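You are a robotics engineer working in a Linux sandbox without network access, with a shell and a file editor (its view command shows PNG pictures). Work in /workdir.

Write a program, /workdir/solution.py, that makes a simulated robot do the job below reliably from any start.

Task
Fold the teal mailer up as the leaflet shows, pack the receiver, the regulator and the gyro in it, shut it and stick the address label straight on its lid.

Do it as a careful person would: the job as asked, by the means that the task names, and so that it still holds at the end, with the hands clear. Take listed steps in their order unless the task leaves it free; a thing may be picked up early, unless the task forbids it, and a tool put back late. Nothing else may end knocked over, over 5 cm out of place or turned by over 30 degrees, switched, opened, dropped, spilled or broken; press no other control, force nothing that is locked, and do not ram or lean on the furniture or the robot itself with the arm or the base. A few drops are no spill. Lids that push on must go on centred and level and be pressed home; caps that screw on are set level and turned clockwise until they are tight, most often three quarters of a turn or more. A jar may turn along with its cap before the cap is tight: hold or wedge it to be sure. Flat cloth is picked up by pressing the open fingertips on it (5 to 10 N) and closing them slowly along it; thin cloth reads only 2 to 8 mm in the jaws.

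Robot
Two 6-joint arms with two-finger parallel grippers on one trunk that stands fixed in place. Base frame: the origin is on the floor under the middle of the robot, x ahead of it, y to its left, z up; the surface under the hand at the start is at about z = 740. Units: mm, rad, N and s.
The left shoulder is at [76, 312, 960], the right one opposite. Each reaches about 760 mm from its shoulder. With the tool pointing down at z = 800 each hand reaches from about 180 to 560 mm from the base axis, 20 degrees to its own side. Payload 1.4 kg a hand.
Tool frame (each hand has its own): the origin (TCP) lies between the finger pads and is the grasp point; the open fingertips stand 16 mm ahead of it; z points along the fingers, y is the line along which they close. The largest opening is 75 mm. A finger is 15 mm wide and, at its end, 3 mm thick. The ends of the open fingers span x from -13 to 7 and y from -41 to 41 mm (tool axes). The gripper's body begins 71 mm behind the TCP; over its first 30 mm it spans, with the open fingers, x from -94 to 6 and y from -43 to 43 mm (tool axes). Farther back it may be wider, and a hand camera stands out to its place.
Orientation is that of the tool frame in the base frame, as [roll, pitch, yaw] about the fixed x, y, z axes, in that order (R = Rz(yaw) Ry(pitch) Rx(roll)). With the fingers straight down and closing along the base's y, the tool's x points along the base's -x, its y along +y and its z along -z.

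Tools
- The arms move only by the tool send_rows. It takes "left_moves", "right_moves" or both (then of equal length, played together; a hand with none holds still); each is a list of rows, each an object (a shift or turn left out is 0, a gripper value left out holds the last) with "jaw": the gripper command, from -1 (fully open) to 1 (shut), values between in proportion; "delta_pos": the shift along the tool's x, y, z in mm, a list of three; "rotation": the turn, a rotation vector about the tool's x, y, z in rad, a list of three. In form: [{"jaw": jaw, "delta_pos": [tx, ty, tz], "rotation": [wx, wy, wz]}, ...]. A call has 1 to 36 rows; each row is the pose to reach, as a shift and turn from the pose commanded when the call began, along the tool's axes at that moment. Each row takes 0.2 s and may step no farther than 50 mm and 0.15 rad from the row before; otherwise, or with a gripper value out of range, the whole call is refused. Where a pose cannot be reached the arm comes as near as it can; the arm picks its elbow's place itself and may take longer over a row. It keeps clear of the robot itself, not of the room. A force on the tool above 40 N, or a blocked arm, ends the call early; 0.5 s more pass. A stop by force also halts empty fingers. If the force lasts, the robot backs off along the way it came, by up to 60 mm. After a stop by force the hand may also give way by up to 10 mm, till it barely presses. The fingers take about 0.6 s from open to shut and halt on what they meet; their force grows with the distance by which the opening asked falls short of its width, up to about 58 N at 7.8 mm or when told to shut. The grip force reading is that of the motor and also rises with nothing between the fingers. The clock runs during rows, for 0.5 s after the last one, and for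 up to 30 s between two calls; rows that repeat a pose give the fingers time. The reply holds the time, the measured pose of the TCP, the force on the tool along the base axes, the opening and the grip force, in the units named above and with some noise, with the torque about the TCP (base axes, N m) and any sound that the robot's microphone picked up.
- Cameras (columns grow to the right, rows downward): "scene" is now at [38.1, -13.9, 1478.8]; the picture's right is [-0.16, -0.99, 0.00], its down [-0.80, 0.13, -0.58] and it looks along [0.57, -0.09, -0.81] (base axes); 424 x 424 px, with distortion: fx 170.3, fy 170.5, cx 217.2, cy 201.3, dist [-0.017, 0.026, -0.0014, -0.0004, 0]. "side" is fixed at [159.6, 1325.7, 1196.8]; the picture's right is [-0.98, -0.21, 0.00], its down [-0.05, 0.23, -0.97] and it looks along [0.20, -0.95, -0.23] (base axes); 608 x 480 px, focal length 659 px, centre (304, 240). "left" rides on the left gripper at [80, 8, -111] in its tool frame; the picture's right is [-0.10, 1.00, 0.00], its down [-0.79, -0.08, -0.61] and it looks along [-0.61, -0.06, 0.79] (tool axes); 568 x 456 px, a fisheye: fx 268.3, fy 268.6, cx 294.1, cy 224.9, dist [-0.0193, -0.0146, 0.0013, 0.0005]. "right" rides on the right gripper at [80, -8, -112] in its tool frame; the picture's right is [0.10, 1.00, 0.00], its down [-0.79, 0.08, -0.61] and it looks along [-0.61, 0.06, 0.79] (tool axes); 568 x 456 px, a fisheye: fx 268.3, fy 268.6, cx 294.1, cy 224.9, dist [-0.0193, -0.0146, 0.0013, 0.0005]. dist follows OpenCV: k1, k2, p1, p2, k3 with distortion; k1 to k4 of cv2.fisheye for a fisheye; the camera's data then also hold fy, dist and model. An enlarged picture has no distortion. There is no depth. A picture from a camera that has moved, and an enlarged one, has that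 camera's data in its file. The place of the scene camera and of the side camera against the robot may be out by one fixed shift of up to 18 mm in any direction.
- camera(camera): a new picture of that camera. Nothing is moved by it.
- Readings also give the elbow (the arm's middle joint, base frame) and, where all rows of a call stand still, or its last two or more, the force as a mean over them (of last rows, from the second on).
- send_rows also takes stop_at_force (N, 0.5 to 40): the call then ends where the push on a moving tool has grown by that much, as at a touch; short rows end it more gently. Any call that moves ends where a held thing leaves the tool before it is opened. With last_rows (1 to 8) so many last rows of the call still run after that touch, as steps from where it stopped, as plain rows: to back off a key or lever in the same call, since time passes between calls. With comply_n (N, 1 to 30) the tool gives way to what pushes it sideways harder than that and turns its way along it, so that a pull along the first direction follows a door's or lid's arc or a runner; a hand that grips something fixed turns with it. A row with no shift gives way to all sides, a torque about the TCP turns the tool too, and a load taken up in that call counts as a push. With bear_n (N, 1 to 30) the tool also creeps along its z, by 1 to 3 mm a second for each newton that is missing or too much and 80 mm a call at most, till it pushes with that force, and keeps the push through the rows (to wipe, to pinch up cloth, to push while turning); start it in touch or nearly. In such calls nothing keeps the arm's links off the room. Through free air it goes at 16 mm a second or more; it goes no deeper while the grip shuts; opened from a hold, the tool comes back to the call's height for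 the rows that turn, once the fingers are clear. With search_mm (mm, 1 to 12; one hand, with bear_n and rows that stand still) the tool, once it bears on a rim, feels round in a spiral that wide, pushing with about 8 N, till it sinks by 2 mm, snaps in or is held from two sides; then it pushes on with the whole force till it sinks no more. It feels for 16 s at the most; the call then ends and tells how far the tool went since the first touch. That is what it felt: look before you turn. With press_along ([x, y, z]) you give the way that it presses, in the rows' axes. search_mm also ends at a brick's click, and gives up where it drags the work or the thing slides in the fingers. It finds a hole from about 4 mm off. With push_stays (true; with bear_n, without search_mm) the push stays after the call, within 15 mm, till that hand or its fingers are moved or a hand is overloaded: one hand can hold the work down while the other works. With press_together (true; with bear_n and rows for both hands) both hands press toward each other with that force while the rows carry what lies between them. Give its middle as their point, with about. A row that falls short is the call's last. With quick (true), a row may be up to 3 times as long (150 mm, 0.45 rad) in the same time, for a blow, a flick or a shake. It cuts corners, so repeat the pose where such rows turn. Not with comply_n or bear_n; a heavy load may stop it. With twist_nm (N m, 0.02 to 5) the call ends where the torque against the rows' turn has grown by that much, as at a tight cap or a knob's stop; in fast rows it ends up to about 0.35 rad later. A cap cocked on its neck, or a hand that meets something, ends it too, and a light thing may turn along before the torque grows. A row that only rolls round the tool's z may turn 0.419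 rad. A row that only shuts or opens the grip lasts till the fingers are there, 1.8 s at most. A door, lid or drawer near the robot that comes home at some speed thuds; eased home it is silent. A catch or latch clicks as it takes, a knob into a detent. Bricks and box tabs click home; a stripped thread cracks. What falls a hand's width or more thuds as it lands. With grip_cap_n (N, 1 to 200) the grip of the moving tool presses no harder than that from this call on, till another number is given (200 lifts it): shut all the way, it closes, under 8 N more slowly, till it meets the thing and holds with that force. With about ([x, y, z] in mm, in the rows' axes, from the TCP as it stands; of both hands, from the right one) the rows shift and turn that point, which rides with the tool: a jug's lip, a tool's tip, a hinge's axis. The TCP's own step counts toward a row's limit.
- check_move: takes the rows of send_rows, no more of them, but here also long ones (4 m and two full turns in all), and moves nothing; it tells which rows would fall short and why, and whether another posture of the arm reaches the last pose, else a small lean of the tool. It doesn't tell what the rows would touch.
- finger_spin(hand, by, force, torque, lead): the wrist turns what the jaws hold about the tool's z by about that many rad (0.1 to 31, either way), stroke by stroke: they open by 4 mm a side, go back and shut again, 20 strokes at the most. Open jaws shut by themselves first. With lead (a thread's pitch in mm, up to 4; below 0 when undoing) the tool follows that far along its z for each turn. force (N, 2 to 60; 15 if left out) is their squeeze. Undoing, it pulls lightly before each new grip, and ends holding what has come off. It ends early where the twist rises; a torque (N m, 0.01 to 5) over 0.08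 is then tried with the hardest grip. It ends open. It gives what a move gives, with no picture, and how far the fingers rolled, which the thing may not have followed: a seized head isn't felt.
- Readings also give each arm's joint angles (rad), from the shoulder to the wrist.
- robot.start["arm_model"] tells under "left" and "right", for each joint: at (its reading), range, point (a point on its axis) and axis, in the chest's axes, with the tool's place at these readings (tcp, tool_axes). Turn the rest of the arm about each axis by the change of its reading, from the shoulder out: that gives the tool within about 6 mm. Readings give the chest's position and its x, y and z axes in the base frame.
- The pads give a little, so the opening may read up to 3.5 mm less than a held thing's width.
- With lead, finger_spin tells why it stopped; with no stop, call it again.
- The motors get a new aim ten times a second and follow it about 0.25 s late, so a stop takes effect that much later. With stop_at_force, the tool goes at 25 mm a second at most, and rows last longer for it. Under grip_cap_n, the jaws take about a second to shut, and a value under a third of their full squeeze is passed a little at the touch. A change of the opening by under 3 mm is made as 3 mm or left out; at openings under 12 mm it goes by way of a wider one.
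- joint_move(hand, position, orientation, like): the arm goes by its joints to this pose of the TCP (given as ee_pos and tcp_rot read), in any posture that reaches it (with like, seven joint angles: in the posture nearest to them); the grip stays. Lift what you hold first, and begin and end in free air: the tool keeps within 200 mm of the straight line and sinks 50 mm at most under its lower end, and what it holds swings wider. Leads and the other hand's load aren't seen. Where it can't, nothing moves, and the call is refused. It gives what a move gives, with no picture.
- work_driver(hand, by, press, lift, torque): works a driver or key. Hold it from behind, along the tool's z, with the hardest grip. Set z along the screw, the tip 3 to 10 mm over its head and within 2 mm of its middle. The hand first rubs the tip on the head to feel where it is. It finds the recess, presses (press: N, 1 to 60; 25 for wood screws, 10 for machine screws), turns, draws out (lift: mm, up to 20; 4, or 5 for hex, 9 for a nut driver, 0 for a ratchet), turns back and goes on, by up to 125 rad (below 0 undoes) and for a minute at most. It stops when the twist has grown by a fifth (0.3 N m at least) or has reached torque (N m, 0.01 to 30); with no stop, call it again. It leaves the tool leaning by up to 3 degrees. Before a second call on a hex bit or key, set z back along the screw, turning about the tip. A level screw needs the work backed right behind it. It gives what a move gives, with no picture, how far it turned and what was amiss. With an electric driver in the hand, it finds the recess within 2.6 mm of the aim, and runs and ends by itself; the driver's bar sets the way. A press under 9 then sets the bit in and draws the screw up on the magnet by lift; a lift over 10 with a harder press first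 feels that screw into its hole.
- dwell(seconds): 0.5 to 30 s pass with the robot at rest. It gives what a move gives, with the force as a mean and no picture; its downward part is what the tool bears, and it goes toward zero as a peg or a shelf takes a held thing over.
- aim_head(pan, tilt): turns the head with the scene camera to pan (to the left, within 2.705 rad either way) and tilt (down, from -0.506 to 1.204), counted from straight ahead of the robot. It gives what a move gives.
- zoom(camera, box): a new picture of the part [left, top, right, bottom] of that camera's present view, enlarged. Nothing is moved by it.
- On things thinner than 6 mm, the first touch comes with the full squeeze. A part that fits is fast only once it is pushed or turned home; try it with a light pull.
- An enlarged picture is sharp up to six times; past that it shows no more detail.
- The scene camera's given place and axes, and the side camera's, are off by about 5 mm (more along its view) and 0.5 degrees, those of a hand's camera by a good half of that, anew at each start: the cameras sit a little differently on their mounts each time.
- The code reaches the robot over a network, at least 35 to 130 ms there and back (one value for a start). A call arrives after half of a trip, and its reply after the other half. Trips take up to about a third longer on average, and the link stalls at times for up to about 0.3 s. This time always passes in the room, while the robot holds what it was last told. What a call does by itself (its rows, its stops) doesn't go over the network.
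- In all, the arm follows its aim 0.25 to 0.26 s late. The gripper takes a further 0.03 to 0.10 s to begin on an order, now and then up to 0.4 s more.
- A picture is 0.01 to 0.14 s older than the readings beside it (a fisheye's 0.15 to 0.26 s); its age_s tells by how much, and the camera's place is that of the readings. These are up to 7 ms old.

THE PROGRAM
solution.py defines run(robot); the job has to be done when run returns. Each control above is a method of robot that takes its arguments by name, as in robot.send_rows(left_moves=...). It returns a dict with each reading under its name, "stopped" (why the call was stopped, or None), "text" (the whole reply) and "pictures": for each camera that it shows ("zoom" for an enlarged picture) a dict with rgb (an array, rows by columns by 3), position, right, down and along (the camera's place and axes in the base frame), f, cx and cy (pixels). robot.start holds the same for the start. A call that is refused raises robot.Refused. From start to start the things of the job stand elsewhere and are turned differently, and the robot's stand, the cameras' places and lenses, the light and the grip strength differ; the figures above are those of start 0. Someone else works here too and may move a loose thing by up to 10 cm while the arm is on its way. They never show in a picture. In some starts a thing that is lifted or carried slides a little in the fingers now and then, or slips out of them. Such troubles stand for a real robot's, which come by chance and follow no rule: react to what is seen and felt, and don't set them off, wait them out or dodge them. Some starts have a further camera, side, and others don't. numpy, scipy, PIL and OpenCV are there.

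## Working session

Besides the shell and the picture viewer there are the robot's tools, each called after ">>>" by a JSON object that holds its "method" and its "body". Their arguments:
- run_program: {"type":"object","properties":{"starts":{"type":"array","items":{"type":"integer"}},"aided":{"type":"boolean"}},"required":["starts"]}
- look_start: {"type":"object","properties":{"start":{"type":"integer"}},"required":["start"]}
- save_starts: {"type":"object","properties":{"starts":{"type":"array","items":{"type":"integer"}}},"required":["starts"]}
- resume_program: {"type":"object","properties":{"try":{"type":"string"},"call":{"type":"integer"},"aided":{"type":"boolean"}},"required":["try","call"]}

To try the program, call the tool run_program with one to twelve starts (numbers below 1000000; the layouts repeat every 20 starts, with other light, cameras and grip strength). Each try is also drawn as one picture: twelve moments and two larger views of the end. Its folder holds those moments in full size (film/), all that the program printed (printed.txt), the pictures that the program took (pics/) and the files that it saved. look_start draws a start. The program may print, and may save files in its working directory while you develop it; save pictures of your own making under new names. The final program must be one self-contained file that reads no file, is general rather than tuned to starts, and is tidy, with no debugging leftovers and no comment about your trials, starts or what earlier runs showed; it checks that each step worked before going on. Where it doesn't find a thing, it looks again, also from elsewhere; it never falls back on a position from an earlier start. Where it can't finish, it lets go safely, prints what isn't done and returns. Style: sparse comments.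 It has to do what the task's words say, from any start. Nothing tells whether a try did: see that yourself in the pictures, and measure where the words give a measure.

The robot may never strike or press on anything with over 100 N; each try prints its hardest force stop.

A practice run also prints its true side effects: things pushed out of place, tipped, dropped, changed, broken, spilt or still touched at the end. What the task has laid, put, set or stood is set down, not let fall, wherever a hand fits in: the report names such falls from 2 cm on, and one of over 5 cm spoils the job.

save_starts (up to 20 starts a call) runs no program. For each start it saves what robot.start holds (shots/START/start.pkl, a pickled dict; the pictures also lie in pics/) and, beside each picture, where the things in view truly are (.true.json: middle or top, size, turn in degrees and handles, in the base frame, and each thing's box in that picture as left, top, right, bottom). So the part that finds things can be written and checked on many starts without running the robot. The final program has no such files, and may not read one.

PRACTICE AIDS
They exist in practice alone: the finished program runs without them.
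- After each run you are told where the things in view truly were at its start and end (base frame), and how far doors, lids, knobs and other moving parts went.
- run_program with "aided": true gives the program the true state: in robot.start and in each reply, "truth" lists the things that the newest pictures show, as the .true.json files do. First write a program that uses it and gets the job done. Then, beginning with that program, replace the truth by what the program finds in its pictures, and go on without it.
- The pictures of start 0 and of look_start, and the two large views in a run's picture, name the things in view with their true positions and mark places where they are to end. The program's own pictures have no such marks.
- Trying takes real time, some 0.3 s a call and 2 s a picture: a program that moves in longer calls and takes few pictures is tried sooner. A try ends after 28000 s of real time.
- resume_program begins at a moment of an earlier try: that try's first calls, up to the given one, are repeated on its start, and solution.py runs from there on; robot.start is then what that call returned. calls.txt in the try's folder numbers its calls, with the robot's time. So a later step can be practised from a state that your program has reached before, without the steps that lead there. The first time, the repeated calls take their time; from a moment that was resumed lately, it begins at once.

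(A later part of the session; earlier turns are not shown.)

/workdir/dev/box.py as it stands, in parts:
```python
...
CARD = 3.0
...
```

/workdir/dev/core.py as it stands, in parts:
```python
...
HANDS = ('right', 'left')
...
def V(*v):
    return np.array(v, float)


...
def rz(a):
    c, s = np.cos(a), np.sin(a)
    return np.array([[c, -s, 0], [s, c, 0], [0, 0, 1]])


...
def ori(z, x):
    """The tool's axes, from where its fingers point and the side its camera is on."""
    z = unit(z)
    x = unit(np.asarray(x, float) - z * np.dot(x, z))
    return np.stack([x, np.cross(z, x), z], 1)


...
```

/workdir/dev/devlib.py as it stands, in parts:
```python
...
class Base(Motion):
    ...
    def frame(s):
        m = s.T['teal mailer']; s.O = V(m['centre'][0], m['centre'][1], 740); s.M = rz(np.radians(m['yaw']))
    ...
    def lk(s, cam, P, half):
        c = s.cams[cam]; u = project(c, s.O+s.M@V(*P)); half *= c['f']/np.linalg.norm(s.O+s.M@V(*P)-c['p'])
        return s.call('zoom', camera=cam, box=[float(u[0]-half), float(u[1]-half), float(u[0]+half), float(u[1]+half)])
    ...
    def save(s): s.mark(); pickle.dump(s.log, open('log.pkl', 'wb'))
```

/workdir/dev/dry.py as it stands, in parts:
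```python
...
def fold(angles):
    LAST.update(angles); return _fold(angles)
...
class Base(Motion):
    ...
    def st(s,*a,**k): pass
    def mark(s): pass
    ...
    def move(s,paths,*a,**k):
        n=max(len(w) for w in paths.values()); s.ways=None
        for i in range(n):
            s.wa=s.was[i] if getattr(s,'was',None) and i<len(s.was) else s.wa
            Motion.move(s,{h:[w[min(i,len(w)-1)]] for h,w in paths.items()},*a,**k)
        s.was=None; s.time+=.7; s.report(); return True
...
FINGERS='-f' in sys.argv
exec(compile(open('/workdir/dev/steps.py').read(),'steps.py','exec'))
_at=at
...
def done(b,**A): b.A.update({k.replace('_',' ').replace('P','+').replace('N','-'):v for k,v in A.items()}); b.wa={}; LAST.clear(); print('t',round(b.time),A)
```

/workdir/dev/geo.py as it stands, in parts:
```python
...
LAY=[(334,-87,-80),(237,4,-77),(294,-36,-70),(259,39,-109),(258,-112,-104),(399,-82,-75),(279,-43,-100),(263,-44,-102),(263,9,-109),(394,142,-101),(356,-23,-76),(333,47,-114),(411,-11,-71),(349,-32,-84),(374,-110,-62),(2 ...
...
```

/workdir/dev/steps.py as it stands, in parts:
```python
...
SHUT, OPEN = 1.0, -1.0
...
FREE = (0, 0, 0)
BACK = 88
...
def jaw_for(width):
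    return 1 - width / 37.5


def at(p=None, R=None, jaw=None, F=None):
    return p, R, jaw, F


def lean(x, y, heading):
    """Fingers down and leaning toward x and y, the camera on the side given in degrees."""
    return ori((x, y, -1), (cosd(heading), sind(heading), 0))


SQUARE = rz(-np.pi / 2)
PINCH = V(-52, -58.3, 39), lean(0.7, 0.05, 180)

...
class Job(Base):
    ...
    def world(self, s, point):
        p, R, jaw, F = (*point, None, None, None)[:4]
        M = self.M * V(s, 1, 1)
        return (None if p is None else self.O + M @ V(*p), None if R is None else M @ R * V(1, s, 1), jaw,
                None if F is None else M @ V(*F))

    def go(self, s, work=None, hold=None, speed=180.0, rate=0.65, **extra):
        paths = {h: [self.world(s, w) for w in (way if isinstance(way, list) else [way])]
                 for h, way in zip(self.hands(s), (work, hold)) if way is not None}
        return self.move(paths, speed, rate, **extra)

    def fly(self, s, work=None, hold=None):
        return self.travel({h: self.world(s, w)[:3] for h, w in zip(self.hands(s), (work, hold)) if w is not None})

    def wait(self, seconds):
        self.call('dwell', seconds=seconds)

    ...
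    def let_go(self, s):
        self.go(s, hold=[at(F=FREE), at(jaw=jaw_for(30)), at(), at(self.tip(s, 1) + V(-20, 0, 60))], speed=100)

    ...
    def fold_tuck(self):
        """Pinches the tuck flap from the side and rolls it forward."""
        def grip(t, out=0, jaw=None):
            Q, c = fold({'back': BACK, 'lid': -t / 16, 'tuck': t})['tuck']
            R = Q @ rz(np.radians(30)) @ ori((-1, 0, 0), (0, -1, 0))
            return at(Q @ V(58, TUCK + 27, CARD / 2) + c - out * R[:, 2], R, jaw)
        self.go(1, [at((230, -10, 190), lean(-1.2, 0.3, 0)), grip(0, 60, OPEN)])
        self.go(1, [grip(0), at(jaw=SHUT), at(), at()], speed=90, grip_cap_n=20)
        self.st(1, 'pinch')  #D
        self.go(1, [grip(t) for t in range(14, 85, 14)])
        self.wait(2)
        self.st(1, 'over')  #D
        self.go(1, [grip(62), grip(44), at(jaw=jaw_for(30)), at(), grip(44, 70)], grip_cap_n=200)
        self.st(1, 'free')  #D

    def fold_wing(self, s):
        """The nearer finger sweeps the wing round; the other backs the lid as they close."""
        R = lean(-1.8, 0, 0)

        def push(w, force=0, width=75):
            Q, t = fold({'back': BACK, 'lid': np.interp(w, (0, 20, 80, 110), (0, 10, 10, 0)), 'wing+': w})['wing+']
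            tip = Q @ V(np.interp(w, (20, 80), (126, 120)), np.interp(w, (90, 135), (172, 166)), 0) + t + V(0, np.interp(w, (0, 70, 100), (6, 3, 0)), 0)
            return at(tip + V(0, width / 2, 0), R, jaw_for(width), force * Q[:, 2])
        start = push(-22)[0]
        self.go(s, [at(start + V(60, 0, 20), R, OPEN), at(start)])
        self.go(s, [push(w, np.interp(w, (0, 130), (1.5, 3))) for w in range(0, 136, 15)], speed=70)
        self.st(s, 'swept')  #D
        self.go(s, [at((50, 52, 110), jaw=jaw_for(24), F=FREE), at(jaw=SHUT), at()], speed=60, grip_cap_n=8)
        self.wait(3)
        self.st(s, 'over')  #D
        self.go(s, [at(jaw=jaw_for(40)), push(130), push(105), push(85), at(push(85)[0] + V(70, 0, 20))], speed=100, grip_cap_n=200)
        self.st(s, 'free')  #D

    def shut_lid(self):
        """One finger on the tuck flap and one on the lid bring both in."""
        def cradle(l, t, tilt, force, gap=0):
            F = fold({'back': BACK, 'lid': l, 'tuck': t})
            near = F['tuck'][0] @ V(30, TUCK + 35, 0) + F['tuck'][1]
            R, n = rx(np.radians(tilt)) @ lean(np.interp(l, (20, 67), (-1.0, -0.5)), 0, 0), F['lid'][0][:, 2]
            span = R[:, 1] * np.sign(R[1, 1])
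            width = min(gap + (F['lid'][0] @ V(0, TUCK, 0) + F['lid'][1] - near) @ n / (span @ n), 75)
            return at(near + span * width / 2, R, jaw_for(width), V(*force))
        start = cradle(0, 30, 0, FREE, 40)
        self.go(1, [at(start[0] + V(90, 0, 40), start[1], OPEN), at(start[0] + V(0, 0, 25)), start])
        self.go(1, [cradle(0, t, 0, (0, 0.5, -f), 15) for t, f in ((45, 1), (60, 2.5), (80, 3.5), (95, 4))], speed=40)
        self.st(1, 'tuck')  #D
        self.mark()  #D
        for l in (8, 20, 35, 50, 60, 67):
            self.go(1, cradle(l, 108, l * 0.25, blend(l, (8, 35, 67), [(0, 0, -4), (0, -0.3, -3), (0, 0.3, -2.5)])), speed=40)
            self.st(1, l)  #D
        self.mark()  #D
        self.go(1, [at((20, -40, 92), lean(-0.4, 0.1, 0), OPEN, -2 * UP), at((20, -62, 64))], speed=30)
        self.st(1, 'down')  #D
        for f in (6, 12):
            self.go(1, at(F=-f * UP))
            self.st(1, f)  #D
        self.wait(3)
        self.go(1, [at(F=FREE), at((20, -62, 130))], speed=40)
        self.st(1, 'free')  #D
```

```bash
cd /workdir; python3 - <<'E'
s=open('dev/steps.py').read()
s=s.replace("PINCH = V(-52, -58.3, 39), lean(0.7, 0.05, 180)","PINCH = V(-58, -58.3, 35), lean(0.45, 0.05, 180)")
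i=s.index("    def fold_wing"); j=s.index("    def shut_lid")
s=s[:i]+'''    def fold_wing(self, s):
        """Pinches a wing and twists it forward."""
        def grip(w, out=0, jaw=None):
            Q, c = fold({'back': BACK, 'wing+': w})['wing+']
            R = Q @ rz(np.radians(np.interp(w, (0, 120), (40, 32)))) @ ori((-1, 0, 0), (0, -1, 0))
            return at(Q @ V(114, 178, CARD / 2) + c - out * R[:, 2], R, jaw)
        self.go(s, [at((230, -10, 170), lean(-1.2, 0.3, 0)), grip(0, 60, OPEN)])
        self.go(s, [grip(0), at(jaw=SHUT), at(), at()], speed=90, grip_cap_n=20)
        self.st(s, 'pinch')  #D
        self.go(s, [grip(w) for w in range(15, 121, 15)])
        self.wait(2)
        self.st(s, 'over')  #D
        self.go(s, [grip(95), grip(70), at(jaw=jaw_for(30)), at(), grip(70, 60), at((220, -20, 160), lean(-1.2, 0.3, 0))], grip_cap_n=200)
        self.st(s, 'free')  #D

    def both(self, way, **extra):
        return self.move({h: [self.world(s, w) for w in way] for s, h in zip((1, -1), HANDS)}, **extra)

    def squeeze_wings(self):
        """Both hands fold the wings flat against the lid, so that they stay square to it."""
        R = lean(-1.8, 0, 0)
        fork = lambda x, near, far, F=FREE: at((x, (near + far) / 2, 114), R, jaw_for(far - near), F)
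        self.both([fork(170, 22, 80), fork(115, 22, 80)])
        self.both([fork(98, 22, 80, (-1.5, 0, 0)), fork(85, 22, 78, (-3, 0, 0)), fork(70, 24, 68, (-3, 0, 0)), fork(56, 30, 63, (-1.5, 0, 0))], speed=35)
        self.st(1, 'swept', True)  #D
        self.both([fork(48, 38, 61), at((46, 55, 114), jaw=SHUT), at(), at()], speed=35, grip_cap_n=8)
        self.wait(3)
        self.st(1, 'over', True)  #D
        self.both([fork(48, 30, 66), fork(70, 15, 72), fork(100, 15, 75), fork(170, 15, 75)], speed=80, grip_cap_n=200)
        self.st(1, 'free')  #D

'''+s[j:]
open('dev/steps.py','w').write(s)
E
cat > dev/d2.py <<'E'
from dry import *
b=Job(LAY[18]); G=frame(float(sys.argv[1]),float(sys.argv[2]),-90); b.feeder=260; b.verbose=False
b.O,b.M=G; done(b,front=88,back=88,back_earN=90,front_earN=90,outerN=90,topN=90,innerN=90,back_earP=90,front_earP=90,outerP=90,topP=90,innerP=90)
b.fly(1,at((220,-40,150),lean(-.5,0,0),SHUT),at((-220,-40,150),lean(.5,0,180),SHUT)); b.verbose=True
b.fold_wing(1); done(b,wingP=68); b.fold_wing(-1); done(b,wingN=68); b.squeeze_wings(); done(b,wingP=92,wingN=92)
b.fold_tuck(); done(b,tuck=42); b.shut_lid()
E
cd dev; for p in "400 20" "380 0"; do echo == $p; python3 d2.py $p -f| grep -v '^t' | grep -v shut_lid; done
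```

```text
== 400 20
  fold_wing:353 r finger:wing+=-1
  fold_wing:355 r finger:wing+=-1
  fold_wing:358 r finger:wing+=-1
  fold_wing:352 l m=10j6
  fold_wing:353 l finger:wing-=-1
  fold_wing:355 l finger:wing-=-1
  fold_wing:358 l m=13j6 l finger:wing-=-1
  both:362 r feeder=11
  both:362 r feeder=13 r finger:wing+=-1 l finger:wing-=-1 r finger:tuck=-1 r finger:lid=-1 l finger:tuck=-1 l finger:lid=-1 r body:tuck=8 l body:tuck=8
  both:362 r finger:tuck=0 r finger:wing+=-1 r finger:lid=-1 r body:wing+=8 r body:tuck=1 l finger:tuck=0 l finger:wing-=-1 l finger:lid=-1 l body:wing-=8 l body:tuck=1
  both:362 r feeder=11 r finger:tuck=0 r finger:wing+=-1 r body:tuck=2 l finger:tuck=0 l finger:wing-=-0 l body:tuck=2
  fold_tuck:338 r finger:tuck=-1
  fold_tuck:340 r m=11j4 r finger:tuck=-1
  fold_tuck:343 r finger:tuck=-1
== 380 0
  fold_wing:352 r m=15j6
  fold_wing:353 r finger:wing+=-1
  fold_wing:355 r finger:wing+=-1
  fold_wing:358 r finger:wing+=-1
  fold_wing:352 l m=15j6
  fold_wing:353 l finger:wing-=-1
  fold_wing:355 l finger:wing-=-1
  fold_wing:358 l finger:wing-=-1
  both:362 r feeder=11
  both:362 r feeder=13 r finger:wing+=-1 l finger:wing-=-1 r finger:lid=-1 r finger:tuck=-1 l finger:lid=-1 l finger:tuck=-1 r body:tuck=8 l body:tuck=8
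  both:362 r finger:lid=-1 r finger:wing+=-1 r finger:tuck=0 r body:wing+=8 r body:tuck=1 l finger:lid=-1 l finger:tuck=0 l finger:wing-=-1 l body:tuck=1 l body:wing-=8
  both:362 r feeder=11 r finger:wing+=-1 r finger:tuck=0 r body:tuck=2 l finger:tuck=0 l finger:wing-=-0 l body:tuck=2
  fold_tuck:337 r m=15j6
  fold_tuck:338 r finger:tuck=-1
  fold_tuck:340 r m=7j4 r finger:tuck=-1
  fold_tuck:343 r finger:tuck=-1
```

```bash
cd /workdir; python3 - <<'E'
s=open('dev/steps.py').read()
s=s.replace("R = lean(-1.8, 0, 0)\n        fork","R = lean(-2.25, 0, 0)\n        fork").replace("(near + far) / 2, 114)","(near + far) / 2, 120)").replace("at((46, 55, 114)","at((48, 55, 120)").replace("fork(48, ","fork(50, ")
s=s.replace("self.both([fork(170, 22, 80), fork(115, 22, 80)])","self.both([at((150, 45, 150), R, OPEN), fork(120, 22, 80)])").replace("fork(100, 15, 75), fork(170, 15, 75)]","fork(100, 15, 75), at((170, 30, 160))]")
s=s.replace("at((230, -10, 170), lean(-1.2, 0.3, 0))","at((200, 20, 170), lean(-1.2, 0.2, -15))").replace("at((220, -20, 160), lean(-1.2, 0.3, 0))","at((170, -10, 165), lean(-1.2, 0.3, -15))").replace("at((230, -10, 190), lean(-1.2, 0.3, 0))","at((180, 30, 210), lean(-1.5, 0.1, -10))")
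open('dev/steps.py','w').write(s)
E
(cd dev; sed -i 's/b.feeder=260/b.feeder=310/' d2.py; python3 d2.py 400 20 | grep -v '^t')
cat > dev/e.py <<'E'
def run(robot):
    b = Job(robot)
    def look(P, half):
        b.lk('scene', P, half); b.st(1, 'look'); b.frame(); b.mark()
    b.let_go(1); b.go(-1, at((200,-40,160))); look((0,0,100), 150)
    b.fold_wing(1); b.fold_wing(-1); look((0,0,100), 150)
    b.squeeze_wings(); look((0,0,100), 150)
    b.fold_tuck(); look((0,0,100), 150)
    b.save()
E
./mk dev/e.py 62 152
```

```text
  both:362 r feeder=19
  both:362 l m=14j6
  fold_tuck:340 r m=11j4
  shut_lid:387 r m=17j4
```

>>> {"method": "resume_program", "body": {"try": "062_start18", "call": 152, "aided": true}}

```text
start 18: the program ran to its end; ended at 458 s after 27 calls; force stops 0; side effects: ml box front is still touched; ml box left roll is still touched; picture: runs/063_start18/film.png
truly, at the start (base frame, mm): teal mailer middle [311.0, -14.0, 741.0], turned -72.0 degrees; receiver middle [422.0, 374.0, 752.0], turned -10.0 degrees; teal mailer inside top [315.0, -13.0, 743.0], turned -72.0 degrees; regulator middle [412.0, 300.0, 753.0], turned -3.0 degrees; gyro middle [432.0, 449.0, 752.0], turned -1.0 degrees; address label middle [358.0, -368.0, 815.0], turned -70.0 degrees; teal mailer front wall middle [227.0, -40.0, 741.0], turned to 0.0 degrees (shut 90.0, open 0.0); sunscreen middle [265.0, 585.0, 781.0], turned -100.0 degrees; teal mailer right front ear middle [263.0, -150.0, 741.0], turned to -0.0 degrees (shut 90.0, open 0.0); teal mailer right outer wall middle [349.0, -133.0, 741.0], turned to -0.0 degrees (shut 90.0, open 0.0); teal mailer right wall top middle [359.0, -166.0, 741.0], turned to 0.0 degrees (shut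 90.0, open 0.0); teal mailer back wall middle [395.0, 13.0, 741.0], turned to -0.0 degrees (shut 90.0, open 0.0); teal mailer left front ear middle [194.0, 69.0, 741.0], turned to -0.0 degrees (shut 90.0, open 0.0); teal mailer right back ear middle [428.0, -97.0, 741.0], turned to 0.0 degrees (shut 90.0, open 0.0); teal mailer left outer wall middle [273.0, 105.0, 741.0], turned to -0.0 degrees (shut 90.0, open 0.0); teal mailer right inner wall middle [370.0, -199.0, 741.0], turned to 0.0 degrees (shut 90.0, open 0.0)
truly, at the end (base frame, mm): teal mailer middle [544.0, 44.0, 741.0], turned -157.0 degrees; receiver middle [422.0, 374.0, 752.0], turned -10.0 degrees; teal mailer inside top [546.0, 40.0, 743.0], turned -157.0 degrees; regulator middle [412.0, 300.0, 753.0], turned -3.0 degrees; gyro middle [432.0, 449.0, 752.0], turned -1.0 degrees; address label middle [358.0, -368.0, 815.0], turned -70.0 degrees; teal mailer front wall middle [522.0, 96.0, 773.0], turned to 89.5 degrees (shut 90.0, open 0.0); teal mailer left front ear middle [615.0, 108.0, 772.0], turned to 89.5 degrees (shut 90.0, open 0.0); teal mailer left inner wall middle [624.0, 78.0, 773.0], turned to 86.8 degrees (shut 90.0, open 0.0); teal mailer left outer wall middle [630.0, 80.0, 773.0], turned to 89.6 degrees (shut 90.0, open 0.0); teal mailer left wall top middle [627.0, 79.0, 804.0], turned to 92.6 degrees (shut 90.0, open 0.0); teal mailer left back ear middle [639.0, 50.0, 772.0], turned to 89.5 degrees (shut 90.0, open 0.0); teal mailer right lid wing middle [469.0, -48.0, 860.0], turned to 3.0 degrees (shut 90.0, open 0.0); teal mailer back wall middle [566.0, -8.0, 773.0], turned to 90.3 degrees (shut 90.0, open 0.0); teal mailer right inner wall middle [465.0, 10.0, 775.0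], turned to 98.3 degrees (shut 90.0, open 0.0); teal mailer tuck flap middle [559.0, 9.0, 936.0], turned to 36.6 degrees (shut 90.0, open 0.0)
truly, parts that move: teal mailer front wall turns from 90 (shut) to 0 (open) degrees: 0 at the start, 0 to 90.2 on the way, 89.5 at the end; teal mailer right front ear turns from 90 (shut) to 0 (open) degrees: -0 at the start, -0 to -0 on the way, -0 at the end; teal mailer right outer wall turns from 90 (shut) to 0 (open) degrees: -0 at the start, -0 to 89.6 on the way, 89.6 at the end; teal mailer right wall top turns from 90 (shut) to 0 (open) degrees: 0 at the start, 0 to 80.9 on the way, 80.9 at the end; teal mailer back wall turns from 90 (shut) to 0 (open) degrees: -0 at the start, -0 to 90.8 on the way, 90.3 at the end; teal mailer left front ear turns from 90 (shut) to 0 (open) degrees: -0 at the start, -0 to 89.5 on the way, 89.5 at the end; teal mailer right back ear turns from 90 (shut) to 0 (open) degrees: 0 at the start, 0 to 89.5 on the way, 89.5 at the end; teal mailer left outer wall turns from 90 (shut) to 0 (open) degrees: -0 at the start, -0 to 89.6 on the way, 89.6 at the end
[155] look  r 151,-46,150 d -1,0,0 F -1,0,1 box 1,-1,1 0 Rw=-3 Rt=81 Ro=90 Ri=99 Rbe=90 Lt=93 Lo=90
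MARK 155
[157] pinch  r 115,60,119 d -1,1,4 F 0,-1,0 w2 box -1,1,2 -1 t1 Rt=81 Rbe=90 Ro=90 Ri=99 B=89 Lt=93
[159] over  r 66,31,122 d 1,3,2 F 1,-1,0 w2 box 46,159,12 262 t5 Rw=22 Rt=81 Rbe=90 Ro=90 Ri=99 B=90 F=89 Lt=93
[160] free  r 171,-10,163 d -1,0,2 F -1,-2,-1 w30 box 3,123,1 -72 Rt=81 Rbe=90 Ro=90 Ri=99 B=90
[162] pinch  l 113,58,121 d 1,3,2 F -1,0,1 box 3,123,1 -72 F=89 Rt=81 Ri=99 Ro=90 Lt=93 Rbe=90 Li=86
[164] over  l 66,34,124 d 2,0,0 F 2,0,0 box 3,123,1 -72 Rt=81 F=89 Ri=99 Ro=90 Rbe=90 B=90 Lt=93
[165] free  l 170,-10,165 d 0,0,0 F -1,-2,-1 w30 box 3,123,1 -72 Rt=81 Rbe=90 Ro=90 Ri=99 F=89 B=90
[166] look  r 171,-9,164 d -1,-1,1 F 0,-1,0 w30 box 3,123,1 -72 Rt=81 Rbe=90 Ro=90 Ri=99 F=89 B=90
MARK 166
[169] swept  r 52,51,127 d 4,-5,-7 F 2,1,1 w33 l -10,-30,6 d 139,-82,97 F -1,0,3 w33 box -15,12,2 3 t1 F=90 Rw=2 Rt=81 L=4 Lfe=90 Li=87 Rbe=90 Ri=98 Lo=90 Ro=90
[170]  ! stopped in row 4 (left hand): the held thing left the tool; the commanded pose is now the measured one
[171] over  r 50,56,128 d 0,0,0 F 0,1,1 w23 l -8,-29,8 d 0,0,0 F 0,-1,1 w22 box -18,17,6 7 t5 F=90 Rw=3 Rt=81 L=4 Lfe=90 Rbe=90 Ri=98 Li=87 Ro=90 Lo=90
[172] free  r 170,28,161 d 0,2,-1 F -2,-1,-1 w60 box -28,-16,1 3 F=90 Lfe=90 Li=87 Lo=90 Lt=93 Lbe=90 Rw=3 B=91 Ri=98 Ro=90
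[173] look  r 170,28,161 d 0,2,-1 F -2,-1,-1 w60 box -28,-16,1 3 F=90 Lfe=90 Li=87 Lo=90 Lt=93 Lbe=90 Rw=3 B=91 Ri=98 Ro=90
MARK 173
[175] pinch  r 58,61,197 d 0,3,3 F 0,0,0 w3 box 0,-1,2 0 F=90 Li=87 Lo=90 Rw=3 Lt=93 Lbe=90 L=-2 B=90 Ri=98
[177] over  r 56,33,180 d 2,13,-1 F 0,-1,2 w3 box -2,5,2 3 F=90 T=69 Rw=3 Li=87 Lo=90 Lt=93 L=5 Lbe=90 Rt=81 B=90
[178] free  r 119,26,221 d 0,2,0 F -2,-1,1 w30 box -1,1,1 1 F=90 Li=87 Lo=90 Lt=93 Lbe=90 Rw=3 B=90 Ri=98 T=37 Ro=90
[179] look  r 119,26,221 d 0,2,0 F -2,-1,1 w30 box -1,1,1 1 F=90 Li=87 Lo=90 Lt=93 Lbe=90 Rw=3 B=90 Ri=98 T=37 Ro=90
MARK 179
MARK 179
```

```bash
cd /workdir; cat mk; wc -l dev/*.py; cat dev/core.py
```

```text
#!/bin/bash
# mk exp.py [run call]
cd /workdir; { cat dev/core.py dev/box.py dev/cal.py; if [ -n "$2" ]; then echo "STATE = '$(base64 -w0 runs/$(printf %03d $2)_*/state$3.pkl)'"; else echo "STATE = None"; fi; cat dev/devlib.py dev/steps.py $1; } > solution.py; python3 -m py_compile solution.py
   51 dev/box.py
    1 dev/cal.py
  284 dev/core.py
    8 dev/d1.py
    6 dev/d2.py
   43 dev/devlib.py
   99 dev/dry.py
    9 dev/e.py
   22 dev/e1.py
   17 dev/e2.py
   39 dev/e3.py
   14 dev/e4.py
   37 dev/e5.py
   26 dev/e6.py
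   62 dev/geo.py
   17 dev/lag.py
   23 dev/lay.py
    5 dev/lg.py
   98 dev/lib0.py
   18 dev/mkcal.py
   15 dev/o1.py
    6 dev/o2.py
   61 dev/opt.py
   15 dev/ortho.py
   84 dev/pnp.py
  402 dev/steps.py
   13 dev/t1.py
   13 dev/t10.py
   17 dev/t11.py
   12 dev/t12.py
   15 dev/t13.py
   43 dev/t2.py
   31 dev/t3.py
   48 dev/t4.py
   25 dev/t5.py
   17 dev/t6.py
   11 dev/t7.py
   17 dev/t8.py
   15 dev/t9.py
 1739 total
import numpy as np
import cv2
from scipy.ndimage import map_coordinates
from scipy.optimize import least_squares
from scipy.spatial.transform import Rotation

HANDS = ('right', 'left')
SIGN = {'right': 1, 'left': -1}
TABLE = 740.0
TIP = np.array([0.0, 0.0, 16.0])


def V(*v):
    return np.array(v, float)


def unit(v):
    v = np.asarray(v, float)
    return v / np.linalg.norm(v, axis=-1, keepdims=True)


def rx(a):
    c, s = np.cos(a), np.sin(a)
    return np.array([[1, 0, 0], [0, c, -s], [0, s, c]])


def ry(a):
    c, s = np.cos(a), np.sin(a)
    return np.array([[c, 0, s], [0, 1, 0], [-s, 0, c]])


def rz(a):
    c, s = np.cos(a), np.sin(a)
    return np.array([[c, -s, 0], [s, c, 0], [0, 0, 1]])


def turn(w):
    return cv2.Rodrigues(np.array(w, float))[0]


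def turn_of(R):
    return Rotation.from_matrix(R).as_rotvec()


def ori(z, x):
    """The tool's axes, from where its fingers point and the side its camera is on."""
    z = unit(z)
    x = unit(np.asarray(x, float) - z * np.dot(x, z))
    return np.stack([x, np.cross(z, x), z], 1)


def cosd(a):
    return np.cos(np.radians(a))


def sind(a):
    return np.sin(np.radians(a))


# ---------------------------------------------------------------- arms

class Arm:
    """Kinematics of one arm, and the map between its readings and its true pose."""
    UPPER, FORE, BEND, WRIST, FLANGE = 264.0, 252.4, 0.24, 74.0, V(44, 0, 166.3)
    LOW = V(-2.583, -1.535, 0.30, -1.535, 0.035, -2.059)
    HIGH = V(3.019, 2.059, 3.054, 1.535, 3.106, 2.059)
    FRICTION = np.radians([0.2, 0.7, 0.42, 0.28, 0.42, 0.38])
    STIFF = V(80, 80, 80, 11, 11, 11) * 1000
    # joint offsets, base shift, base tilt, camera shift, camera turn
    SPREAD = np.r_[[0.04] * 6, [4.0] * 3, [0.006] * 3, [3.0] * 3, [0.004] * 3]

    def __init__(self, hand):
        self.hand, self.sign = hand, SIGN[hand]
        self.root = V(60, -300 * self.sign, 960)
        self.cal = np.zeros(18)
        self.slack = np.zeros(6)
        self.trim = np.zeros(6)
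        self.push = np.zeros(3)
        self.sent = self.goal = self.drive = self.q = None

    def fk(self, q, links=False):
        R = rz(self.sign * q[0])
        shoulder = self.root + R[:, 0] * 20
        elbow = shoulder + R @ V(np.sin(q[1]), 0, np.cos(q[1])) * self.UPPER
        a = q[1] + q[2] - self.BEND
        wrist = elbow + R @ V(np.sin(a), 0, np.cos(a)) * self.FORE
        R = R @ ry(q[1] + q[2] + q[3])
        hub, motor = wrist + R[:, 2] * self.WRIST, R[:, 0]
        R = R @ rx(self.sign * (q[4] - np.pi / 2)) @ rz(self.sign * q[5])
        p = hub + R @ self.FLANGE
        return (p, R, shoulder, elbow, wrist, hub, motor) if links else (p, R)

    def ik(self, p, R):
        """Joint angles for a pose, and how far they stay from their ends (rad)."""
        w = p - R @ self.FLANGE - self.root
        yaw = np.arctan2(w[1], w[0])
        Q = rz(-yaw) @ R
        pitch = np.arctan2(Q[0, 2], Q[2, 2]) % (2 * np.pi)
        Q = ry(-pitch) @ Q
        swing = np.arctan2(-Q[1, 2], Q[2, 2])
        Q = rx(-swing) @ Q
        u = np.hypot(w[0], w[1]) - 20 - self.WRIST * np.sin(pitch)
        v = w[2] - self.WRIST * np.cos(pitch)
        c = (u * u + v * v - self.UPPER ** 2 - self.FORE ** 2) / (2 * self.UPPER * self.FORE)
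        e = np.arccos(np.clip(c, -1, 1))
        lift = np.arctan2(u, v) - np.arctan2(self.FORE * np.sin(e), self.UPPER + self.FORE * np.cos(e))
        q = V(self.sign * yaw, lift, e + self.BEND, pitch - lift - e - self.BEND,
              np.pi / 2 + self.sign * swing, self.sign * np.arctan2(Q[1, 0], Q[0, 0]))
        return q, min((q - self.LOW).min(), (self.HIGH - q).min()) - max(c - 1, 0) * 2

    def give(self, q, force, moment=(0, 0, 0), at=TIP):
        """How far the joints yield to a load on the tool."""
        p, R, shoulder, elbow, wrist, hub, motor = self.fk(q, True)
        across = rz(self.sign * q[0])[:, 1]
        axes = np.array([V(0, 0, self.sign), across, across, across, motor * self.sign, R[:, 2] * self.sign])
        levers = np.cross(axes, p + R @ at - np.array([self.root, shoulder, elbow, wrist, hub, hub]))
        return (levers @ force + axes @ moment) / self.STIFF

    def true(self, q, cal=None):
        cal = self.cal if cal is None else cal
        p, R = self.fk(q + cal[:6])
        B = turn(cal[9:12])
        return self.root + cal[6:9] + B @ (p - self.root), B @ R

    def solve(self, p, R):
        """The readings at which the tool truly has this pose."""
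        B = turn(self.cal[9:12])
        q, _ = self.ik(self.root + B.T @ (p - self.root - self.cal[6:9]), B.T @ R)
        q = q - self.cal[:6]
        return q, min((q - self.LOW).min(), (self.HIGH - q).min())


def project(cam, P):
    d = (np.asarray(P, float) - cam['p']) @ cam['R']
    x, y, z = d[..., 0], d[..., 1], d[..., 2]
    k = cam['dist']
    if cam['fisheye']:
        r = np.hypot(x, y) + 1e-9
        t = np.arctan2(r, z)
        s = np.minimum(t, 1.5) ** 2
        t = t * (1 + s * (k[0] + s * (k[1] + s * (k[2] + s * k[3]))))
        x, y = x * t / r, y * t / r
    else:
        z = np.maximum(z, 1e-3)
        x, y = x / z, y / z
        if k is not None:
            s = np.minimum(x * x + y * y, 4)
            g = 1 + s * (k[0] + s * (k[1] + s * k[4]))
            x, y = (x * g + 2 * k[2] * x * y + k[3] * (s + 2 * x * x),
                    y * g + k[2] * (s + 2 * y * y) + 2 * k[3] * x * y)
    return np.stack([cam['cx'] + cam['f'] * x, cam['cy'] + cam['fy'] * y], -1)


def camera_of(pic):
    R = Rotation.from_matrix(np.stack([pic['right'], pic['down'], pic['along']], 1)).as_matrix()
    return dict(rgb=np.asarray(pic['rgb']), p=V(*pic['position']), R=R, f=pic['f'], fy=pic.get('fy', pic['f']),
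                cx=pic['cx'], cy=pic['cy'], dist=pic.get('dist'), fisheye=pic.get('model') == 'fisheye')


class Motion:
    """Moves both hands along paths of true poses."""

    def __init__(self, robot):
        self.robot, self.clicks = robot, 0
        self.arm = {h: Arm(h) for h in HANDS}
        self.note(robot.start)
        for h in HANDS:
            self.resync(h)

    def note(self, reply):
        if 'left_ee_pos' in reply:
            self.reply = reply
            self.clicks += sum(line.count('click') for line in reply['text'].splitlines() if line.startswith('heard'))
            for h, arm in self.arm.items():
                arm.read = (V(*reply[h + '_ee_pos']), Rotation.from_euler('xyz', reply[h + '_tcp_rot']).as_matrix())
                arm.q = arm.ik(*arm.read)[0]
        return reply

    def call(self, name, **args):
        return self.note(getattr(self.robot, name)(**args))

    def resync(self, h):
        arm = self.arm[h]
        arm.sent, arm.goal, arm.drive = arm.read, arm.q, arm.q
        arm.slack, arm.trim, arm.push = np.zeros(6), np.zeros(6), np.zeros(3)

    def recover(self, h):
        """After a row fell short, tells the commanded pose from the load on the motors."""
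        arm = self.arm[h]
        arm.goal = arm.q
        arm.drive = arm.q - arm.give(arm.q, self.reply[h + '_force'], 1000 * V(*self.reply[h + '_moment']), 0 * TIP)
        arm.sent, arm.push = arm.fk(arm.drive), -V(*self.reply[h + '_force'])

    def pose(self, h):
        """True pose of the fingertips."""
        p, R = self.arm[h].true(self.arm[h].q)
        return p + R @ TIP, R

    def aim(self, h):
        p, R = self.arm[h].true(self.arm[h].goal)
        return p + R @ TIP, R

    def width(self, h):
        return self.reply[h + '_gripper_width']

    def move(self, paths, speed=200.0, rate=0.6, **extra):
        """paths: for each hand a list of (fingertip place, axes, jaw, force); None keeps a value."""
        at = {h: (*self.aim(h), self.arm[h].push) for h in paths}
        steps = {h: [] for h in paths}
        for k in range(max(len(w) for w in paths.values())):
            legs, n = {}, 1
            for h, way in paths.items():
                p, R, jaw, F = (*way[min(k, len(way) - 1)], None, None, None)[:4]
                p, R, F = (old if new is None else np.asarray(new, float) for old, new in zip(at[h], (p, R, F)))
                spin = turn_of(at[h][1].T @ R)
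                legs[h] = (p, R, F, spin, jaw)
                n = max(n, np.linalg.norm(p - at[h][0]) / (0.2 * speed), np.linalg.norm(spin) / (0.2 * rate),
                        np.linalg.norm(F - at[h][2]) / 2)
            n = int(np.ceil(n - 1e-6))
            for h, (p, R, F, spin, jaw) in legs.items():
                p0, R0, F0 = at[h]
                for t in np.arange(1, n + 1) / n:
                    Q = R0 @ turn(spin * t)
                    q, _ = self.arm[h].solve(p0 + (p - p0) * t - Q @ TIP, Q)
                    steps[h].append((q, jaw, F0 + (F - F0) * t))
                at[h] = (p, R, F)
        return self.play(steps, **extra)

    def travel(self, goals, speed=250.0):
        """Goes by the joints, through free air, to these poses (fingertip place, axes, jaw)."""
        ends = {h: self.arm[h].solve(p - R @ TIP, R)[0] for h, (p, R, _) in goals.items()}
        n = 1
        for h, q in ends.items():
            way = [self.arm[h].fk(u) for u in np.linspace(self.arm[h].goal, q, 21)]
            for (p0, R0), (p1, R1) in zip(way, way[1:]):
                n = max(n, 20 * np.linalg.norm(p1 - p0) / (0.2 * min(speed, 200)), 20 * np.linalg.norm(turn_of(R0.T @ R1)) / 0.11)
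        n = int(np.ceil(n)) + 1
        return self.play({h: [(u, goals[h][2], np.zeros(3)) for u in np.linspace(self.arm[h].goal, q, n + 1)[1:]]
                          for h, q in ends.items()})

    def settle(self, *hands):
        """Takes up the sag of arms that stand in free air."""
        for h in hands:
            arm = self.arm[h]
            arm.trim = np.clip(arm.trim + 0.7 * (arm.goal - arm.q), -0.02, 0.02)

    def drives(self, h, seq):
        """Joint commands that make up for friction and give the force asked at the fingertips."""
        arm = self.arm[h]
        out = [(arm.ik(*arm.sent)[0], None)]
        for q, jaw, force in seq:
            drive = q + arm.give(q, force)
            arm.slack = np.clip(arm.slack + (drive - arm.drive) / 0.004, -1, 1)
            arm.goal, arm.drive, arm.push = q, drive, force
            out.append((np.clip(drive + arm.slack * arm.FRICTION + arm.trim, arm.LOW + 0.003, arm.HIGH - 0.003), jaw))
        return out

    def play(self, steps, **extra):
        drives = {h: self.drives(h, seq) for h, seq in steps.items()}
        poses = {h: [] for h in steps}
        for k in range(1, len(next(iter(drives.values())))):
            ends = [(self.arm[h].fk(d[k - 1][0]), self.arm[h].fk(d[k][0])) for h, d in drives.items()]
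            n = 1 + int(max(max(np.linalg.norm(b[0] - a[0]) / 46, np.linalg.norm(turn_of(a[1].T @ b[1])) / 0.14) for a, b in ends))
            for h, d in drives.items():
                poses[h] += [(*self.arm[h].fk(q), d[k][1]) for q in np.linspace(d[k - 1][0], d[k][0], n + 1)[1:]]
        for first in range(0, len(next(iter(poses.values()))), 36):
            args = {}
            for h, seq in poses.items():
                p0, R0 = self.arm[h].sent
                args[h + '_moves'] = [{'delta_pos': (R0.T @ (p - p0)).tolist(), 'rotation': turn_of(R0.T @ R).tolist(),
                                       **({} if jaw is None else {'jaw': float(jaw)})} for p, R, jaw in seq[first:first + 36]]
                self.arm[h].sent = seq[first:first + 36][-1][:2]
            reply = self.call('send_rows', **args, **extra)
            if reply['stopped']:
                for h in HANDS:
                    self.resync(h)
                return False
            if 'hand out of reach' in reply['text']:
                for h in steps:
                    self.recover(h)
                return False
        return True
```

```bash
cd /workdir; cat dev/box.py dev/devlib.py; cat dev/e.py
```

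```text
# ---------------------------------------------------------------- the mailer
# Its frame: the middle of the base on the table, x along it to the right, y toward the lid.

CARD = 3.0
FRONT, SIDE, EAR, LID, TUCK, WING, TOP, INNER = 56.5, 93.2, 90.0, 119.1, 228.4, 83.0, 156.3, 163.05


def both(half):
    return half + [(-x, y) for x, y in half[::-1]]


def make_panels():
    """For each panel: its parent, a point of its crease, the way it extends, its flat outline."""
    ear = [(90, 60), (138.6, 60), (142.2, 63.5), (142.2, 101.5), (117.4, 115.4), (90, 117.5)]
    wing = [(83, 121.5), (95, 125), (108, 132), (121, 145.3), (135.4, 167.8), (135.4, 203), (83, 221.7)]
    panels = {
        'base': (None, (0, 0), (0, 1), both([(SIDE, -FRONT), (SIDE, FRONT)])),
        'front': ('base', (0, -FRONT), (0, -1), both([(4, -109), (10, -114), (11, -119.3), (90, -119.3), (90, -FRONT)])),
        'back': ('base', (0, FRONT), (0, 1), both([(90, FRONT), (90, LID)])),
        'lid': ('back', (0, LID), (0, 1), both([(82.7, LID), (82.7, TUCK)])),
        'tuck': ('lid', (0, TUCK), (0, 1), both([(77, TUCK), (77, 266), (74.5, 275), (67, 282.5), (58, 285)]))}
    for s, tag in ((1, '+'), (-1, '-')):
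        for name, parent, at, outline in (
                ('front ear', 'front', EAR, [(x, -y) for x, y in ear[::-1]]), ('back ear', 'back', EAR, ear),
                ('wing', 'lid', WING, wing),
                ('outer', 'base', SIDE, [(SIDE, -56.8), (TOP, -56.8), (TOP, 56.8), (SIDE, 56.8)]),
                ('top', 'outer' + tag, TOP, [(TOP, -53.3), (INNER, -53.3), (INNER, 53.3), (TOP, 53.3)]),
                ('inner', 'top' + tag, INNER, [(INNER, -53.3), (224, -50.7), (224, 50.7), (INNER, 53.3)])):
            panels[name + tag] = (parent, (s * at, 0), (s, 0), [(s * x, y) for x, y in outline[::s]])
    return panels


PANELS = make_panels()


def fold(angles):
    """For each panel the turn and shift that take its flat points to their places."""
    frames = {}
    for name, (parent, at, way, _) in PANELS.items():
        R, t = frames.get(parent, (np.eye(3), np.zeros(3)))
        Q = turn(V(way[1], -way[0], 0) * np.radians(angles.get(name, 0)))
        c = V(*at, CARD / 2)
        frames[name] = (R @ Q, t + R @ (c - Q @ c))
    return frames


def folded(panel, point, angles):
    R, t = fold(angles)[panel]
    return R @ V(*point) + t


import pickle, base64
np.set_printoptions(precision=1, suppress=True, linewidth=200)
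SHORT = {'front wall':'F','back wall':'B','lid':'L','right outer wall':'Ro','right wall top':'Rt','right inner wall':'Ri','left outer wall':'Lo','left wall top':'Lt','left inner wall':'Li','right front ear':'Rfe','left front ear':'Lfe','right back ear':'Rbe','left back ear':'Lbe','right lid wing':'Rw','left lid wing':'Lw','tuck flap':'T'}
class Base(Motion):
    def __init__(s, robot):
        s.log = []; s.T = {}; s.n = 0
        super().__init__(robot)
        if STATE:
            st = pickle.loads(base64.b64decode(STATE))
            for h in HANDS: s.arm[h].__dict__.update(st['arm'][h])
            s.O, s.M, s.cams, s.n = st['O'], st['M'], st['cams'], st['n']
        else:
            s.frame(); s.cams = {k: camera_of(v) for k, v in robot.start['pictures'].items()}
            for c in s.cams.values(): c.pop('rgb')
            key = tuple(s.T['teal mailer']['centre'][:2])
            for h in HANDS:
                if key in CAL: s.arm[h].cal = V(*CAL[key][h])
    def mark(s):
        pickle.dump(dict(arm={h: s.arm[h].__dict__ for h in HANDS}, O=s.O, M=s.M, cams=s.cams, n=s.n), open(f'state{s.n}.pkl', 'wb')); print('MARK', s.n)
    def note(s, r):
        for t in r.get('truth', []): s.T[t['name'].replace('teal mailer ', '')] = t
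        return super().note(r)
    def call(s, name, **k):
        r = super().call(name, **k); s.n += 1; s.log.append((name, k, r))
        e = ' | '.join(l for l in r['text'].split('\n') if not l.startswith(('left_', 'right_', 'clock', 'chest', 'head', 'left joints allow', 'right joints allow', 'stops so far')))
        if e and name not in ('zoom', 'camera'): print(f'[{s.n}]  !', e[:250])
        return r
    def frame(s):
        m = s.T['teal mailer']; s.O = V(m['centre'][0], m['centre'][1], 740); s.M = rz(np.radians(m['yaw']))
    def tip(s, sd, k=0): return V(sd,1,1)*(s.M.T@(s.aim(HANDS[::sd][k])[0]-s.O))
    def st(s, sd, tag='', both=False, only=False):
        tr = {t['name'].replace('teal mailer ', ''): t for t in s.reply.get('truth', [])}
        m = tr.get('teal mailer'); S = V(sd,1,1); I = lambda v: ','.join(f'{x:.0f}' for x in np.round(v)+0.)
        mm = '' if m is None else f"box {I(s.M.T@(V(*m['centre'])-s.O))} {m['yaw']-np.degrees(np.arctan2(s.M[1,0], s.M[0,0])):.0f}" + (f" t{m['tilt']}" if m['tilt'] else '')
        o = ''
        for h in HANDS[::sd][:1+both-only]:
            o += f" {h[0]} {I(S*(s.M.T@(s.pose(h)[0]-s.O)))} d {I(S*(s.M.T@(s.aim(h)[0]-s.pose(h)[0])))} F {I(S*(s.M.T@V(*s.reply[h+'_force'])))}" + (f" w{s.width(h):.0f}" if s.width(h) > 1 else '')
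        print(f'[{s.n}]', tag, o, mm, ' '.join(f"{SHORT.get(n, n)}={t['now']:.0f}" for n, t in tr.items() if 'now' in t and abs(t['now']) > 1.5))
    def lk(s, cam, P, half):
        c = s.cams[cam]; u = project(c, s.O+s.M@V(*P)); half *= c['f']/np.linalg.norm(s.O+s.M@V(*P)-c['p'])
        return s.call('zoom', camera=cam, box=[float(u[0]-half), float(u[1]-half), float(u[0]+half), float(u[1]+half)])
    def cam(s, c): return s.call('camera', camera=c)
    def save(s): s.mark(); pickle.dump(s.log, open('log.pkl', 'wb'))
def run(robot):
    b = Job(robot)
    def look(P, half):
        b.lk('scene', P, half); b.st(1, 'look'); b.frame(); b.mark()
    b.let_go(1); b.go(-1, at((200,-40,160))); look((0,0,100), 150)
    b.fold_wing(1); b.fold_wing(-1); look((0,0,100), 150)
    b.squeeze_wings(); look((0,0,100), 150)
    b.fold_tuck(); look((0,0,100), 150)
    b.save()
```

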